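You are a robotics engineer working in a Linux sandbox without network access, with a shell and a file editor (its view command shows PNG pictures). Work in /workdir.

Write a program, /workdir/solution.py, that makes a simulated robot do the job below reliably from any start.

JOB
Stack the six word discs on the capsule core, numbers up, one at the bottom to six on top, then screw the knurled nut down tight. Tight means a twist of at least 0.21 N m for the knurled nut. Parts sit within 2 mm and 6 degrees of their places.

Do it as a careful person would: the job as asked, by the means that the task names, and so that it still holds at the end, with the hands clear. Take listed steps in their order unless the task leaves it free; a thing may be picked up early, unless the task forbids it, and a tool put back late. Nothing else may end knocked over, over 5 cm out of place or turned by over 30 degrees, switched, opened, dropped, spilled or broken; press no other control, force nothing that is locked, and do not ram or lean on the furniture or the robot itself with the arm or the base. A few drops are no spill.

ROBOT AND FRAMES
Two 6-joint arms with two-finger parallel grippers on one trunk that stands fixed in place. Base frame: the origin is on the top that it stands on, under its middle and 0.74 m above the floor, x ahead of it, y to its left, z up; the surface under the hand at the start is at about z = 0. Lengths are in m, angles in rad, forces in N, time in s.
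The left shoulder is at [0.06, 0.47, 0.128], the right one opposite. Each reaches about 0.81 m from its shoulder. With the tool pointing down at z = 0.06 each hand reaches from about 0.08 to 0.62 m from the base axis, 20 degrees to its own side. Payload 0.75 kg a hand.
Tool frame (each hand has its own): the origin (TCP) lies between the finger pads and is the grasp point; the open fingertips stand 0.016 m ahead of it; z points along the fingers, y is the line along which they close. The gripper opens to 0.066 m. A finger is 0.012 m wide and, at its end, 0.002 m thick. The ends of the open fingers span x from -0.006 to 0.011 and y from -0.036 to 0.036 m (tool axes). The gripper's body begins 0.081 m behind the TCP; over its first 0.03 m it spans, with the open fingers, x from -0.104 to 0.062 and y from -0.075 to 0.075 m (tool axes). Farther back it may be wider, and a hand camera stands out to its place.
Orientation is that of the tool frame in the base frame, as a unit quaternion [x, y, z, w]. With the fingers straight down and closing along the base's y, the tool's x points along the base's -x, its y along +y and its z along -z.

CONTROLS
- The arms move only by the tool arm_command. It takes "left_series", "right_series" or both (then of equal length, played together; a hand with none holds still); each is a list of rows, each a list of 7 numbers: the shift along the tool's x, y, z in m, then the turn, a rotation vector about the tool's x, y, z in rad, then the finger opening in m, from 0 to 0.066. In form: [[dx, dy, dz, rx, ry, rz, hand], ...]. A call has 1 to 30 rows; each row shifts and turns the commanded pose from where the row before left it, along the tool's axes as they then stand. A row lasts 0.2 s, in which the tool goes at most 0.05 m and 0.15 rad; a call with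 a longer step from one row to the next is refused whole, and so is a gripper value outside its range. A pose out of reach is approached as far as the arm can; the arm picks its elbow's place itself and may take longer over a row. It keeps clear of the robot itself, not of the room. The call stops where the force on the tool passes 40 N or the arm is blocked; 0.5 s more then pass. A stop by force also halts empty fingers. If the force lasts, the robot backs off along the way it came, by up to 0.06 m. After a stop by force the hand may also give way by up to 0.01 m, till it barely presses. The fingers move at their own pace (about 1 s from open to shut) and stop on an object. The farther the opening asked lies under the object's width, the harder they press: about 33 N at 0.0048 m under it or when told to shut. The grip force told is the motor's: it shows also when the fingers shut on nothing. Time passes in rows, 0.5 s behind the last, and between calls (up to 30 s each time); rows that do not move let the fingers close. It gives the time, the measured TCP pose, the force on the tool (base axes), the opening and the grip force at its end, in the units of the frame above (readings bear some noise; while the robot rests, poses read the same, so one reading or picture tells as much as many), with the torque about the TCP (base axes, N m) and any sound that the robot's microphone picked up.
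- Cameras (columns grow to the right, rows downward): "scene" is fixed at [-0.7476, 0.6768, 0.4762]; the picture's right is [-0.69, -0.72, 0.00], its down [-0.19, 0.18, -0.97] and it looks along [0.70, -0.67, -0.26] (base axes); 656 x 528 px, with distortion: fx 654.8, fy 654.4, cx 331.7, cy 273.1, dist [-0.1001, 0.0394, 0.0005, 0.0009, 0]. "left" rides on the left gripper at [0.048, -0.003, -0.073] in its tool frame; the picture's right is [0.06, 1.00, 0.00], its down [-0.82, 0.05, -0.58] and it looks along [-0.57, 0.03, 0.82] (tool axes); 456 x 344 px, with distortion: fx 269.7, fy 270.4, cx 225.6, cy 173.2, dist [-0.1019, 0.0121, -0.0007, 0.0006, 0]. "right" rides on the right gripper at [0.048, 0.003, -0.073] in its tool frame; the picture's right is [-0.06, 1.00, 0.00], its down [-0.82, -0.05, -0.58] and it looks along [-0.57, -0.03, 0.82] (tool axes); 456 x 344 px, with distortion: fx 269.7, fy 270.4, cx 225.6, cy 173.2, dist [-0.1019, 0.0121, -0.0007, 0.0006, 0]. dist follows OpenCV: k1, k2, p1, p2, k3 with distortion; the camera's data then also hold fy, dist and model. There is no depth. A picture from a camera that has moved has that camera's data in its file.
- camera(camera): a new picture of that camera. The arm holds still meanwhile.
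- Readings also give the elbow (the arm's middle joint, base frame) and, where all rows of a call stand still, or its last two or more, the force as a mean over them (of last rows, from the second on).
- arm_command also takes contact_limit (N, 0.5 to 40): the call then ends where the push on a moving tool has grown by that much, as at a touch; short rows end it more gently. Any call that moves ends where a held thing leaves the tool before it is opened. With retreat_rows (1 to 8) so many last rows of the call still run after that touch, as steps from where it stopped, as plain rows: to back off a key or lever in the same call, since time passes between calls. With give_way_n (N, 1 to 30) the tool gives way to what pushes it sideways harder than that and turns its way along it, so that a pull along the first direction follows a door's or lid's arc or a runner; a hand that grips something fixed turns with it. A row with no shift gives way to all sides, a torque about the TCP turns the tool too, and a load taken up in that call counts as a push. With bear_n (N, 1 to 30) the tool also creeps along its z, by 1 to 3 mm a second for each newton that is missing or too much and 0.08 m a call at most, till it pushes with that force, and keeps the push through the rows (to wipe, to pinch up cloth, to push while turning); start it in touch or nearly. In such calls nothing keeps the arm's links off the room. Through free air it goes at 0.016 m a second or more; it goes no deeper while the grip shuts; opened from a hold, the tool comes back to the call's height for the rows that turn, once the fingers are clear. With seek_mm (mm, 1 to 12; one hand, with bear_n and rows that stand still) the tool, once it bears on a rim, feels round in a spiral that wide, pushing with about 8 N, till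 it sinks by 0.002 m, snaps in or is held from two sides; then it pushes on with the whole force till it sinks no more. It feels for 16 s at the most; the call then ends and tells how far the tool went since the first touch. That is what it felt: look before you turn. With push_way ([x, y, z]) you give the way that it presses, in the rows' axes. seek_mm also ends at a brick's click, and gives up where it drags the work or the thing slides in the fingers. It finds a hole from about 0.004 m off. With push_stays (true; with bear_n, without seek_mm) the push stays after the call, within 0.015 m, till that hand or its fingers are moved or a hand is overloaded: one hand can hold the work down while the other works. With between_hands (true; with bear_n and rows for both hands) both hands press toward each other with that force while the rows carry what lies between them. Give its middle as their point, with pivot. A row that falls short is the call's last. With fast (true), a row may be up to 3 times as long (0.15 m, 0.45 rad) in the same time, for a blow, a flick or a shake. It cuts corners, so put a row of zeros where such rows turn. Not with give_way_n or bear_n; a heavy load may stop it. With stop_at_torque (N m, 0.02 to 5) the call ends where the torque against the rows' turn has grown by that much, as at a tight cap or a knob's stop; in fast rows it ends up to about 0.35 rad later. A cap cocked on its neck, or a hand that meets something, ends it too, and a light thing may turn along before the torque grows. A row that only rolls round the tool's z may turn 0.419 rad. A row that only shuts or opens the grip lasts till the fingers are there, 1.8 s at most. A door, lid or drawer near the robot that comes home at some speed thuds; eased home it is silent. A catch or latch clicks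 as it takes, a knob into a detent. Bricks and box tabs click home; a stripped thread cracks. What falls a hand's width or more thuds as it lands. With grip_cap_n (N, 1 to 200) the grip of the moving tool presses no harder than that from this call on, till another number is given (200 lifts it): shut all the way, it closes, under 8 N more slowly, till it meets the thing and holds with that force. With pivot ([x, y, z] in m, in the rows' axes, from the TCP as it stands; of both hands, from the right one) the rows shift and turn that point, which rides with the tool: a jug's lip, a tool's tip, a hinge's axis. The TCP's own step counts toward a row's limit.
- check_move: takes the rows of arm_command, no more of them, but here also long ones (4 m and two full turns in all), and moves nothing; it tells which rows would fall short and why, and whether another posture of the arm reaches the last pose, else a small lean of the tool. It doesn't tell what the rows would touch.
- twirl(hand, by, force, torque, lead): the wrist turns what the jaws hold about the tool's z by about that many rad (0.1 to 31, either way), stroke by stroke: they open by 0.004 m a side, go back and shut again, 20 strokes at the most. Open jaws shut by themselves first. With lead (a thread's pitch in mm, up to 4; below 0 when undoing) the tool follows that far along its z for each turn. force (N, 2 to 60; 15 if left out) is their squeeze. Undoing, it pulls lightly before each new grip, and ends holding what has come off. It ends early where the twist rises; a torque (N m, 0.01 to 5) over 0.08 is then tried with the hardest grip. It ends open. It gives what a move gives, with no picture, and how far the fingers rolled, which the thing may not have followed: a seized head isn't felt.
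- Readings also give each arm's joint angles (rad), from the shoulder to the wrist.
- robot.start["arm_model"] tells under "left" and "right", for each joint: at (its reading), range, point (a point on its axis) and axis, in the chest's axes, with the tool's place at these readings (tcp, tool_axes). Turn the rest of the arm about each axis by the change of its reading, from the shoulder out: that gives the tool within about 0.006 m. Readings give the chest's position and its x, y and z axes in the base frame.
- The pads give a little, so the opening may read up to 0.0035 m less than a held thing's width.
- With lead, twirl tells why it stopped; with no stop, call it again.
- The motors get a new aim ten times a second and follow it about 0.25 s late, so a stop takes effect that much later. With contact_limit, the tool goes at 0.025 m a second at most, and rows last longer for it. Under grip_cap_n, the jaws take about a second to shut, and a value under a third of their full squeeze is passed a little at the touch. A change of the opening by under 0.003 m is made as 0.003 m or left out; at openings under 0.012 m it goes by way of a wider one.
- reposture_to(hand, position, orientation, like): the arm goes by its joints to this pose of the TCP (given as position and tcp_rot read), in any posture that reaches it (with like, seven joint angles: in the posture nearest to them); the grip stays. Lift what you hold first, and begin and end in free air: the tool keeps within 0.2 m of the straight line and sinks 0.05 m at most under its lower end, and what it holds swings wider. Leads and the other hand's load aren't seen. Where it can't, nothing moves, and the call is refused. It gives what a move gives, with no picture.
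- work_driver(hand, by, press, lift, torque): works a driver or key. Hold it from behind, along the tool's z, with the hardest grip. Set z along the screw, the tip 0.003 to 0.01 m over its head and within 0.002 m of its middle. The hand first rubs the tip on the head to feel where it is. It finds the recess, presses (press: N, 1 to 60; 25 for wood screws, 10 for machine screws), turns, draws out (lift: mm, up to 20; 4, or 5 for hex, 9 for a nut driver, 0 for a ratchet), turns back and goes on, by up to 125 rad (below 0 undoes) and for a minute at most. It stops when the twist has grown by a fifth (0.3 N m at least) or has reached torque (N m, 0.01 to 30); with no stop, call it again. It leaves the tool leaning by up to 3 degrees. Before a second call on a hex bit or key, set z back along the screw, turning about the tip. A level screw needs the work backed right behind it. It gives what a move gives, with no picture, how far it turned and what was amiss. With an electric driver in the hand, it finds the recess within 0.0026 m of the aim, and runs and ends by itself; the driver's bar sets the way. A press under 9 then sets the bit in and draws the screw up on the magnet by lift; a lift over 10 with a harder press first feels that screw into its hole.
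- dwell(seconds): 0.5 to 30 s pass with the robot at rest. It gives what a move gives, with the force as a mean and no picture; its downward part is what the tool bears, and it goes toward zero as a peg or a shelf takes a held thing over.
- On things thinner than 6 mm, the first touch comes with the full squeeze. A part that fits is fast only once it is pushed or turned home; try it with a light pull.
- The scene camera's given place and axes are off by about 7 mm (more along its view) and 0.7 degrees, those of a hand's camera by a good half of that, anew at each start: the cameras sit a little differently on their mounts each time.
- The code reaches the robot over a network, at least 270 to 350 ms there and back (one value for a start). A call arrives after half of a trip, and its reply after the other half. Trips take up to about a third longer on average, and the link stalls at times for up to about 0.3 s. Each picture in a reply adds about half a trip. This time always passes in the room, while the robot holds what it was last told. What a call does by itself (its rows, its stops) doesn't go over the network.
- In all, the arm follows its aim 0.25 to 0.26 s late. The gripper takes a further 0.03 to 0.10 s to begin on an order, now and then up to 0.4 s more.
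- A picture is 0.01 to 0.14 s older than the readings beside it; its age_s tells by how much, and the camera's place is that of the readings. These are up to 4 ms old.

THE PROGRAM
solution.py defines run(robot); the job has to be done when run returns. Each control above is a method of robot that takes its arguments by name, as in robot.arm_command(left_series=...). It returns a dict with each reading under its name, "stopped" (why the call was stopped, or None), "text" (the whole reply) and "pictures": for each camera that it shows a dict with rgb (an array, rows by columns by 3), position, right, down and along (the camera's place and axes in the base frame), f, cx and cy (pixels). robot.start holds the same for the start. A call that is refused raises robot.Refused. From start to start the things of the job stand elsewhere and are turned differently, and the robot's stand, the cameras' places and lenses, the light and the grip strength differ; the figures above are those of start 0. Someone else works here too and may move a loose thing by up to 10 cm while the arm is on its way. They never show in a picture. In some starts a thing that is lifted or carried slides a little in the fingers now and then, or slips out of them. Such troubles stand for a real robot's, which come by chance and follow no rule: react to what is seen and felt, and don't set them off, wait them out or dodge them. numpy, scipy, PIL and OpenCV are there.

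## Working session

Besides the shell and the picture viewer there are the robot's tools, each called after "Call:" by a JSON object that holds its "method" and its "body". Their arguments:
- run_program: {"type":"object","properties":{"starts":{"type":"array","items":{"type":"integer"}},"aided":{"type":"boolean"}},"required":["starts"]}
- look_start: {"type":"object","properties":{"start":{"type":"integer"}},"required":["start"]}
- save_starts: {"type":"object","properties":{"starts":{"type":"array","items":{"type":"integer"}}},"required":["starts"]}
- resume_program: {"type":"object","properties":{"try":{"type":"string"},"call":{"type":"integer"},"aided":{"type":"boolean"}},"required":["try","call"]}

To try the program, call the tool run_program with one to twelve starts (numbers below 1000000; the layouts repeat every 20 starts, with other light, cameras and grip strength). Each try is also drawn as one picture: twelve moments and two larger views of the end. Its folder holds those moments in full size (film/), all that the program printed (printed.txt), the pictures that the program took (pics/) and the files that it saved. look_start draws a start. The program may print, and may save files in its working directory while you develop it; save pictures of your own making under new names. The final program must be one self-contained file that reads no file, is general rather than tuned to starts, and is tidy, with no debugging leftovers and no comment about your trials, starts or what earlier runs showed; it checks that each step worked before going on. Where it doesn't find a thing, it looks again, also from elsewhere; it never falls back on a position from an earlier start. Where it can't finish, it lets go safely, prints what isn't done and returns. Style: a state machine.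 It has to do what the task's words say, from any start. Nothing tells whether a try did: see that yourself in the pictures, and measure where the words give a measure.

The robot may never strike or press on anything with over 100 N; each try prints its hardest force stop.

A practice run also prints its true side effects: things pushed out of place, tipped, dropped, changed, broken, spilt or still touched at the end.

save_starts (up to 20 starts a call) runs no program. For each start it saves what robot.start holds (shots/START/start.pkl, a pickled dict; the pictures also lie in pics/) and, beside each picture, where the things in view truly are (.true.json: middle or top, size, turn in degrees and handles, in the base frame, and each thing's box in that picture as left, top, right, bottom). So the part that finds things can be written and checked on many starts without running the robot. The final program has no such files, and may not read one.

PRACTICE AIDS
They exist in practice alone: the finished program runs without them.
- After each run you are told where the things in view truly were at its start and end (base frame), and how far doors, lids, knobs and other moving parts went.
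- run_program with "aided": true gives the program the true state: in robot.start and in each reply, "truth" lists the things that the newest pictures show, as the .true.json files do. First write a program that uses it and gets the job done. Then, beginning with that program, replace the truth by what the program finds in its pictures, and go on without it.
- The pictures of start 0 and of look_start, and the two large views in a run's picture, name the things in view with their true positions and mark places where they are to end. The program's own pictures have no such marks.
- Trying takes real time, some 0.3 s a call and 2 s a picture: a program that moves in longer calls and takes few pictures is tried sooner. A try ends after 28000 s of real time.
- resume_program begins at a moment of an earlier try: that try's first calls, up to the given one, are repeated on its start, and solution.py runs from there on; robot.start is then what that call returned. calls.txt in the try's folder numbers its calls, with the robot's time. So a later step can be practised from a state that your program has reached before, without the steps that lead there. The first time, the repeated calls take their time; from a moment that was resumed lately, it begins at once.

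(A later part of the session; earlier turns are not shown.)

Call:
{"method": "run_program", "body": {"starts": [172,173,174,175,176,177,179,180,505,502,513,525]}}

```text
start 172: the program ran to its end; ended at 636 s after 427 calls; force stops 0; side effects: none; picture: runs/064_start172/film.png
truly, at the start (base frame, m): word disc middle [0.155, 0.106, 0.019], turned -93.0 degrees; word disc middle [0.192, 0.03, 0.019], turned -111.0 degrees; word disc middle [0.175, 0.163, 0.019], turned -102.0 degrees; word disc middle [0.232, 0.143, 0.019], turned -129.0 degrees; word disc middle [0.135, 0.05, 0.019], turned -84.0 degrees; word disc middle [0.212, 0.087, 0.019], turned -120.0 degrees; knurled nut middle [0.193, -0.114, 0.007], turned 125.0 degrees; capsule core middle [0.285, -0.1, 0.028], turned -90.0 degrees; capsule leaflet middle [0.492, 0.011, 0.133], turned -97.0 degrees; disc stand middle [0.184, 0.096, 0.01], turned -109.0 degrees
truly, at the end (base frame, m): word disc middle [0.286, -0.1, 0.024], turned -102.0 degrees; word disc middle [0.286, -0.1, 0.026], turned -111.0 degrees; word disc middle [0.285, -0.1, 0.029], turned -107.0 degrees; word disc middle [0.285, -0.1, 0.032], turned -137.0 degrees; word disc middle [0.285, -0.1, 0.035], turned -88.0 degrees; word disc middle [0.285, -0.1, 0.038], turned -125.0 degrees; knurled nut middle [0.285, -0.1, 0.047], turned -176.0 degrees; capsule core middle [0.285, -0.1, 0.028], turned -91.0 degrees; disc stand middle [0.184, 0.097, 0.01], turned -109.0 degrees; boxed capsule kit middle [0.573, -0.567, 0.066], turned -89.0 degrees; boxed capsule kit middle [0.577, -0.57, 0.022], turned -90.0 degrees
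Done: six discs are stacked and the nut has taken a twist of about 0.26 N m.

start 173: the program ran to its end; ended at 586 s after 417 calls; force stops 0; side effects: none; picture: runs/064_start173/film.png
truly, at the start (base frame, m): word disc middle [0.144, 0.131, 0.019], turned -72.0 degrees; word disc middle [0.206, 0.073, 0.019], turned -90.0 degrees; word disc middle [0.142, 0.19, 0.019], turned -81.0 degrees; word disc middle [0.202, 0.193, 0.019], turned -108.0 degrees; word disc middle [0.146, 0.071, 0.019], turned -63.0 degrees; word disc middle [0.204, 0.133, 0.019], turned -99.0 degrees; knurled nut middle [0.173, -0.083, 0.007], turned -179.0 degrees; boxed capsule kit middle [0.573, -0.417, 0.066], turned -89.0 degrees; boxed capsule kit middle [0.577, -0.42, 0.022], turned -90.0 degrees; boxed capsule kit middle [0.582, -0.543, 0.022], turned -88.0 degrees; disc stand middle [0.174, 0.132, 0.01], turned -88.0 degrees; capsule core middle [0.285, 0.05, 0.028], turned -90.0 degrees; capsule leaflet middle [0.476, -0.021, 0.133], turned -87.0 degrees
truly, at the end (base frame, m): word disc middle [0.285, 0.05, 0.024], turned -77.0 degrees; word disc middle [0.285, 0.05, 0.026], turned -93.0 degrees; word disc middle [0.285, 0.05, 0.029], turned -85.0 degrees; word disc middle [0.285, 0.05, 0.032], turned -109.0 degrees; word disc middle [0.285, 0.05, 0.035], turned -67.0 degrees; word disc middle [0.285, 0.05, 0.038], turned -107.0 degrees; knurled nut middle [0.285, 0.05, 0.047], turned -129.0 degrees; disc stand middle [0.174, 0.132, 0.01], turned -88.0 degrees; boxed capsule kit middle [0.573, -0.417, 0.066], turned -89.0 degrees; boxed capsule kit middle [0.577, -0.42, 0.022], turned -90.0 degrees; capsule core middle [0.285, 0.05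, 0.028], turned -92.0 degrees; boxed capsule kit middle [0.582, -0.543, 0.022], turned -88.0 degrees; capsule leaflet middle [0.476, -0.021, 0.133], turned -87.0 degrees
Done: six discs are stacked and the nut has taken a twist of about 0.35 N m.

start 174: the program ran to its end; ended at 739 s after 505 calls; force stops 0; side effects: none; picture: runs/064_start174/film.png
truly, at the start (base frame, m): word disc middle [0.11, 0.128, 0.019], turned -56.0 degrees; word disc middle [0.185, 0.089, 0.019], turned -74.0 degrees; word disc middle [0.091, 0.186, 0.019], turned -65.0 degrees; word disc middle [0.149, 0.204, 0.019], turned -92.0 degrees; word disc middle [0.128, 0.071, 0.019], turned -47.0 degrees; word disc middle [0.167, 0.147, 0.019], turned -83.0 degrees; knurled nut middle [0.072, -0.201, 0.007], turned 11.0 degrees; capsule leaflet middle [0.429, 0.072, 0.133], turned -85.0 degrees; capsule core middle [0.235, 0.0, 0.028], turned -90.0 degrees; disc stand middle [0.138, 0.137, 0.01], turned -72.0 degrees
truly, at the end (base frame, m): word disc middle [0.235, 0.001, 0.024], turned -56.0 degrees; word disc middle [0.235, 0.001, 0.026], turned -76.0 degrees; word disc middle [0.235, 0.001, 0.029], turned -67.0 degrees; word disc middle [0.235, 0.001, 0.032], turned -93.0 degrees; word disc middle [0.235, 0.0, 0.035], turned -48.0 degrees; word disc middle [0.235, 0.0, 0.038], turned -83.0 degrees; knurled nut middle [0.235, 0.0, 0.047], turned 74.0 degrees; disc stand middle [0.138, 0.137, 0.01], turned -72.0 degrees; capsule leaflet middle [0.429, 0.072, 0.133], turned -85.0 degrees; capsule core middle [0.235, 0.0, 0.028], turned -89.0 degrees
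RUN_DOWN, the knurled nut: the fingers do not come to rest around it
Done: six discs are stacked and the nut has taken a twist of about 0.25 N m.

start 175: the program ran to its end; ended at 640 s after 406 calls; force stops 0; side effects: none; picture: runs/064_start175/film.png
truly, at the start (base frame, m): word disc middle [0.134, 0.168, 0.019], turned -106.0 degrees; word disc middle [0.154, 0.086, 0.019], turned -124.0 degrees; word disc middle [0.166, 0.22, 0.019], turned -115.0 degrees; word disc middle [0.217, 0.188, 0.019], turned -142.0 degrees; word disc middle [0.103, 0.117, 0.019], turned -97.0 degrees; word disc middle [0.186, 0.137, 0.019], turned -133.0 degrees; knurled nut middle [0.234, -0.331, 0.007], turned -26.0 degrees; capsule leaflet middle [0.411, -0.169, 0.133], turned -100.0 degrees; capsule core middle [0.185, -0.1, 0.028], turned -90.0 degrees; disc stand middle [0.16, 0.153, 0.01], turned -122.0 degrees
truly, at the end (base frame, m): word disc middle [0.185, -0.1, 0.024], turned -107.0 degrees; word disc middle [0.185, -0.1, 0.026], turned -129.0 degrees; word disc middle [0.185, -0.1, 0.029], turned -117.0 degrees; word disc middle [0.185, -0.1, 0.032], turned -142.0 degrees; word disc middle [0.185, -0.1, 0.035], turned -112.0 degrees; word disc middle [0.185, -0.1, 0.038], turned -135.0 degrees; knurled nut middle [0.185, -0.1, 0.047], turned 24.0 degrees; capsule leaflet middle [0.411, -0.169, 0.133], turned -100.0 degrees; disc stand middle [0.16, 0.153, 0.01], turned -121.0 degrees; boxed capsule kit middle [0.473, -0.567, 0.066], turned -89.0 degrees; capsule core middle [0.185, -0.1, 0.028], turned -92.0 degrees; boxed capsule kit middle [0.477, -0.57, 0.022], turned -90.0 degrees; boxed capsule kit middle [0.482,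 -0.693, 0.022], turned -88.0 degrees
PICK, the knurled nut: it does not show where it was seen before
Done: six discs are stacked and the nut has taken a twist of about 0.36 N m.

start 176: the program ran to its end; ended at 652 s after 441 calls; force stops 0; side effects: none; picture: runs/064_start176/film.png
truly, at the start (base frame, m): word disc middle [0.13, 0.109, 0.019], turned -70.0 degrees; word disc middle [0.194, 0.053, 0.019], turned -88.0 degrees; word disc middle [0.126, 0.168, 0.019], turned -79.0 degrees; word disc middle [0.186, 0.173, 0.019], turned -106.0 degrees; word disc middle [0.134, 0.049, 0.019], turned -61.0 degrees; word disc middle [0.19, 0.113, 0.019], turned -97.0 degrees; knurled nut middle [0.33, -0.161, 0.007], turned -115.0 degrees; capsule leaflet middle [0.519, -0.08, 0.133], turned -94.0 degrees; capsule core middle [0.285, -0.05, 0.028], turned -90.0 degrees; disc stand middle [0.16, 0.111, 0.01], turned -86.0 degrees
truly, at the end (base frame, m): word disc middle [0.285, -0.05, 0.024], turned -72.0 degrees; word disc middle [0.285, -0.05, 0.026], turned -88.0 degrees; word disc middle [0.285, -0.049, 0.029], turned -80.0 degrees; word disc middle [0.285, -0.049, 0.032], turned -110.0 degrees; word disc middle [0.285, -0.049, 0.035], turned -62.0 degrees; word disc middle [0.285, -0.05, 0.038], turned -99.0 degrees; knurled nut middle [0.285, -0.05, 0.047], turned -52.0 degrees; disc stand middle [0.159, 0.111, 0.01], turned -86.0 degrees; capsule core middle [0.285, -0.05, 0.028], turned -90.0 degrees; boxed capsule kit middle [0.573, -0.517, 0.066], turned -89.0 degrees; boxed capsule kit middle [0.577, -0.52, 0.022], turned -90.0 degrees; capsule leaflet middle [0.519, -0.08, 0.133], turned -94.0 degrees
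Done: six discs are stacked and the nut has taken a twist of about 0.30 N m.

start 177: the program ran to its end; ended at 665 s after 428 calls; force stops 0; side effects: none; picture: runs/064_start177/film.png
truly, at the start (base frame, m): word disc middle [0.119, 0.091, 0.019], turned -59.0 degrees; word disc middle [0.193, 0.049, 0.019], turned -77.0 degrees; word disc middle [0.103, 0.149, 0.019], turned -68.0 degrees; word disc middle [0.161, 0.165, 0.019], turned -95.0 degrees; word disc middle [0.135, 0.033, 0.019], turned -50.0 degrees; word disc middle [0.177, 0.107, 0.019], turned -86.0 degrees; knurled nut middle [0.22, -0.28, 0.007], turned 87.0 degrees; capsule leaflet middle [0.415, 0.0, 0.133], turned -75.0 degrees; disc stand middle [0.148, 0.099, 0.01], turned -75.0 degrees; capsule core middle [0.185, -0.1, 0.028], turned -90.0 degrees
truly, at the end (base frame, m): word disc middle [0.185, -0.1, 0.024], turned -61.0 degrees; word disc middle [0.185, -0.1, 0.026], turned -77.0 degrees; word disc middle [0.185, -0.1, 0.029], turned -71.0 degrees; word disc middle [0.185, -0.1, 0.032], turned -102.0 degrees; word disc middle [0.185, -0.1, 0.035], turned -51.0 degrees; word disc middle [0.185, -0.1, 0.038], turned -89.0 degrees; knurled nut middle [0.185, -0.1, 0.047], turned 145.0 degrees; boxed capsule kit middle [0.473, -0.567, 0.066], turned -89.0 degrees; capsule core middle [0.185, -0.1, 0.028], turned -92.0 degrees; boxed capsule kit middle [0.477, -0.57, 0.022], turned -90.0 degrees; disc stand middle [0.148, 0.099, 0.01], turned -75.0 degrees; capsule leaflet middle [0.415, 0.0, 0.133], turned -75.0 degrees; boxed capsule kit middle [0.482, -0.693, 0.022], turned -88.0 degrees
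Done: six discs are stacked and the nut has taken a twist of about 0.28 N m.

start 179: the program ran to its end; ended at 652 s after 405 calls; force stops 0; side effects: none; picture: runs/064_start179/film.png
truly, at the start (base frame, m): word disc middle [0.194, 0.084, 0.019], turned -82.0 degrees; word disc middle [0.244, 0.016, 0.019], turned -100.0 degrees; word disc middle [0.203, 0.143, 0.019], turned -91.0 degrees; word disc middle [0.262, 0.134, 0.019], turned -118.0 degrees; word disc middle [0.185, 0.025, 0.019], turned -73.0 degrees; word disc middle [0.253, 0.075, 0.019], turned -109.0 degrees; knurled nut middle [0.305, -0.142, 0.007], turned 78.0 degrees; capsule core middle [0.335, -0.05, 0.028], turned -90.0 degrees; capsule leaflet middle [0.512, -0.065, 0.133], turned -89.0 degrees; disc stand middle [0.224, 0.08, 0.01], turned -98.0 degrees
truly, at the end (base frame, m): word disc middle [0.335, -0.05, 0.024], turned -78.0 degrees; word disc middle [0.335, -0.05, 0.026], turned -108.0 degrees; word disc middle [0.335, -0.05, 0.029], turned -100.0 degrees; word disc middle [0.335, -0.05, 0.032], turned -119.0 degrees; word disc middle [0.335, -0.05, 0.035], turned -83.0 degrees; word disc middle [0.335, -0.05, 0.038], turned -114.0 degrees; knurled nut middle [0.335, -0.05, 0.047], turned 136.0 degrees; disc stand middle [0.224, 0.08, 0.01], turned -98.0 degrees; capsule core middle [0.335, -0.05, 0.028], turned -92.0 degrees; capsule leaflet middle [0.512, -0.065, 0.133], turned -89.0 degrees; boxed capsule kit middle [0.623, -0.517, 0.066], turned -89.0 degrees
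Done: six discs are stacked and the nut has taken a twist of about 0.35 N m.

start 180: the program ran to its end; ended at 998 s after 613 calls; force stops 0; side effects: none; picture: runs/064_start180/film.png
truly, at the start (base frame, m): word disc middle [0.131, 0.087, 0.019], turned -76.0 degrees; word disc middle [0.189, 0.025, 0.019], turned -94.0 degrees; word disc middle [0.134, 0.147, 0.019], turned -85.0 degrees; word disc middle [0.194, 0.145, 0.019], turned -112.0 degrees; word disc middle [0.129, 0.027, 0.019], turned -67.0 degrees; word disc middle [0.191, 0.085, 0.019], turned -103.0 degrees; knurled nut middle [0.052, -0.247, 0.007], turned 81.0 degrees; capsule leaflet middle [0.381, -0.201, 0.133], turned -85.0 degrees; disc stand middle [0.161, 0.086, 0.01], turned -92.0 degrees; capsule core middle [0.185, -0.15, 0.028], turned -90.0 degrees; boxed capsule kit middle [0.473, -0.617, 0.066], turned -89.0 degrees; boxed capsule kit middle [0.477, -0.62, 0.022], turned -90.0 degrees
truly, at the end (base frame, m): word disc middle [0.185, -0.15, 0.024], turned -82.0 degrees; word disc middle [0.185, -0.15, 0.026], turned -108.0 degrees; word disc middle [0.185, -0.15, 0.029], turned -100.0 degrees; word disc middle [0.185, -0.15, 0.032], turned -112.0 degrees; word disc middle [0.185, -0.15, 0.035], turned -74.0 degrees; word disc middle [0.185, -0.15, 0.038], turned -111.0 degrees; knurled nut middle [0.185, -0.15, 0.047], turned -60.0 degrees; capsule leaflet middle [0.381, -0.201, 0.133], turned -85.0 degrees; capsule core middle [0.185, -0.15, 0.028], turned -92.0 degrees; boxed capsule kit middle [0.473, -0.617, 0.066], turned -89.0 degrees; disc stand middle [0.162, 0.086, 0.01], turned -92.0 degrees; boxed capsule kit middle [0.477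, -0.62, 0.022], turned -90.0 degrees
PICK, disc 3: it does not show under the fingers
CARRY, the knurled nut: stopped in row 7 (right hand): the held thing left the tool; the commanded pose is now the measured one
Done: six discs are stacked and the nut has taken a twist of about 0.29 N m.

start 505: the program ran to its end; ended at 563 s after 361 calls; force stops 0; side effects: none; picture: runs/064_start505/film.png
truly, at the start (base frame, m): word disc middle [0.208, -0.022, 0.019], turned -44.0 degrees; word disc middle [0.29, -0.044, 0.019], turned -62.0 degrees; word disc middle [0.178, 0.03, 0.019], turned -53.0 degrees; word disc middle [0.231, 0.06, 0.019], turned -80.0 degrees; word disc middle [0.238, -0.074, 0.019], turned -35.0 degrees; word disc middle [0.26, 0.008, 0.019], turned -71.0 degrees; knurled nut middle [0.372, -0.236, 0.007], turned 162.0 degrees; disc stand middle [0.234, -0.007, 0.01], turned -60.0 degrees; capsule leaflet middle [0.526, -0.24, 0.133], turned -97.0 degrees; capsule core middle [0.285, -0.15, 0.028], turned -90.0 degrees; boxed capsule kit middle [0.573, -0.617, 0.066], turned -89.0 degrees
truly, at the end (base frame, m): word disc middle [0.285, -0.15, 0.024], turned -50.0 degrees; word disc middle [0.285, -0.15, 0.026], turned -65.0 degrees; word disc middle [0.285, -0.15, 0.029], turned -56.0 degrees; word disc middle [0.285, -0.15, 0.032], turned -83.0 degrees; word disc middle [0.285, -0.15, 0.035], turned -48.0 degrees; word disc middle [0.285, -0.15, 0.038], turned -105.0 degrees; knurled nut middle [0.285, -0.15, 0.047], turned -138.0 degrees; capsule core middle [0.285, -0.15, 0.028], turned -92.0 degrees; capsule leaflet middle [0.526, -0.24, 0.133], turned -97.0 degrees; boxed capsule kit middle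 [0.573, -0.617, 0.066], turned -89.0 degrees; disc stand middle [0.234, -0.007, 0.01], turned -60.0 degrees
Done: six discs are stacked and the nut has taken a twist of about 0.34 N m.

start 502: the program ran to its end; ended at 542 s after 348 calls; force stops 0; side effects: none; picture: runs/064_start502/film.png
truly, at the start (base frame, m): word disc middle [0.109, 0.188, 0.019], turned -76.0 degrees; word disc middle [0.167, 0.126, 0.019], turned -94.0 degrees; word disc middle [0.111, 0.248, 0.019], turned -85.0 degrees; word disc middle [0.171, 0.246, 0.019], turned -112.0 degrees; word disc middle [0.107, 0.128, 0.019], turned -67.0 degrees; word disc middle [0.169, 0.186, 0.019], turned -103.0 degrees; knurled nut middle [0.141, -0.074, 0.007], turned 158.0 degrees; boxed capsule kit middle [0.473, -0.467, 0.066], turned -89.0 degrees; boxed capsule kit middle [0.477, -0.47, 0.022], turned -90.0 degrees; boxed capsule kit middle [0.482, -0.593, 0.022], turned -88.0 degrees; disc stand middle [0.139, 0.187, 0.01], turned -92.0 degrees; capsule leaflet middle [0.376, 0.049, 0.133], turned -94.0 degrees
truly, at the end (base frame, m): word disc middle [0.185, 0.0, 0.024], turned -78.0 degrees; word disc middle [0.185, 0.0, 0.026], turned -118.0 degrees; word disc middle [0.185, 0.0, 0.029], turned -85.0 degrees; word disc middle [0.185, 0.0, 0.032], turned -116.0 degrees; word disc middle [0.185, 0.0, 0.035], turned -72.0 degrees; word disc middle [0.185, 0.0, 0.038], turned -107.0 degrees; knurled nut middle [0.185, 0.0, 0.047], turned -137.0 degrees; boxed capsule kit middle [0.473, -0.467, 0.066], turned -89.0 degrees; disc stand middle [0.138, 0.188, 0.01], turned -92.0 degrees; boxed capsule kit middle [0.477, -0.47, 0.022], turned -90.0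 degrees; boxed capsule kit middle [0.482, -0.593, 0.022], turned -88.0 degrees; capsule leaflet middle [0.376, 0.049, 0.133], turned -94.0 degrees; capsule core middle [0.185, 0.0, 0.028], turned -92.0 degrees
Done: six discs are stacked and the nut has taken a twist of about 0.33 N m.

start 513: the program ran to its end; ended at 994 s after 684 calls; force stops 0; side effects: none; picture: runs/064_start513/film.png
truly, at the start (base frame, m): word disc middle [0.144, 0.131, 0.019], turned -72.0 degrees; word disc middle [0.206, 0.073, 0.019], turned -90.0 degrees; word disc middle [0.142, 0.191, 0.019], turned -81.0 degrees; word disc middle [0.202, 0.193, 0.019], turned -108.0 degrees; word disc middle [0.146, 0.071, 0.019], turned -63.0 degrees; word disc middle [0.204, 0.133, 0.019], turned -99.0 degrees; knurled nut middle [0.173, -0.083, 0.007], turned -179.0 degrees; capsule core middle [0.285, 0.05, 0.028], turned -90.0 degrees; capsule leaflet middle [0.476, -0.021, 0.133], turned -87.0 degrees; disc stand middle [0.174, 0.132, 0.01], turned -88.0 degrees
truly, at the end (base frame, m): word disc middle [0.285, 0.05, 0.024], turned -75.0 degrees; word disc middle [0.285, 0.051, 0.026], turned -92.0 degrees; word disc middle [0.285, 0.05, 0.029], turned -81.0 degrees; word disc middle [0.285, 0.05, 0.032], turned -107.0 degrees; word disc middle [0.285, 0.05, 0.035], turned -65.0 degrees; word disc middle [0.285, 0.05, 0.038], turned -106.0 degrees; knurled nut middle [0.285, 0.05, 0.047], turned -126.0 degrees; disc stand middle [0.174, 0.132, 0.01], turned -88.0 degrees; boxed capsule kit middle [0.573, -0.417, 0.066], turned -89.0 degrees; capsule core middle [0.285, 0.05, 0.028], turned -91.0 degrees; boxed capsule kit middle [0.577, -0.42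, 0.022], turned -90.0 degrees; boxed capsule kit middle [0.582, -0.543, 0.022], turned -88.0 degrees; capsule leaflet middle [0.476, -0.021, 0.133], turned -87.0 degrees
CARRY, the knurled nut: stopped in row 6 (right hand): the held thing left the tool; the commanded pose is now the measured one
CARRY, the knurled nut: stopped in row 5 (right hand): the held thing left the tool; the commanded pose is now the measured one
CARRY, the knurled nut: stopped in row 7 (right hand): the held thing left the tool; the commanded pose is now the measured one
RUN_DOWN, the knurled nut: the fingers do not come to rest around it
Done: six discs are stacked and the nut has taken a twist of about 0.28 N m.

start 525: the program ran to its end; ended at 735 s after 468 calls; force stops 0; side effects: none; picture: runs/064_start525/film.png
truly, at the start (base frame, m): word disc middle [0.208, -0.022, 0.019], turned -44.0 degrees; word disc middle [0.29, -0.044, 0.019], turned -62.0 degrees; word disc middle [0.178, 0.03, 0.019], turned -53.0 degrees; word disc middle [0.231, 0.06, 0.019], turned -80.0 degrees; word disc middle [0.238, -0.074, 0.019], turned -35.0 degrees; word disc middle [0.26, 0.008, 0.019], turned -71.0 degrees; knurled nut middle [0.372, -0.236, 0.007], turned 162.0 degrees; disc stand middle [0.234, -0.007, 0.01], turned -60.0 degrees; capsule core middle [0.285, -0.15, 0.028], turned -90.0 degrees; capsule leaflet middle [0.526, -0.24, 0.133], turned -97.0 degrees
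truly, at the end (base frame, m): word disc middle [0.285, -0.15, 0.024], turned -45.0 degrees; word disc middle [0.285, -0.15, 0.026], turned -65.0 degrees; word disc middle [0.285, -0.15, 0.029], turned -54.0 degrees; word disc middle [0.285, -0.15, 0.032], turned -86.0 degrees; word disc middle [0.285, -0.15, 0.035], turned -41.0 degrees; word disc middle [0.285, -0.15, 0.038], turned -78.0 degrees; knurled nut middle [0.285, -0.15, 0.047], turned -166.0 degrees; capsule core middle [0.285, -0.15, 0.028], turned -91.0 degrees; capsule leaflet middle [0.526, -0.24, 0.133], turned -97.0 degrees; boxed capsule kit middle [0.573, -0.617, 0.066], turned -89.0 degrees; disc stand middle [0.234, -0.008, 0.01], turned -61.0 degrees
PICK, the knurled nut: it does not show where it was seen before
Done: six discs are stacked and the nut has taken a twist of about 0.29 N m.
```

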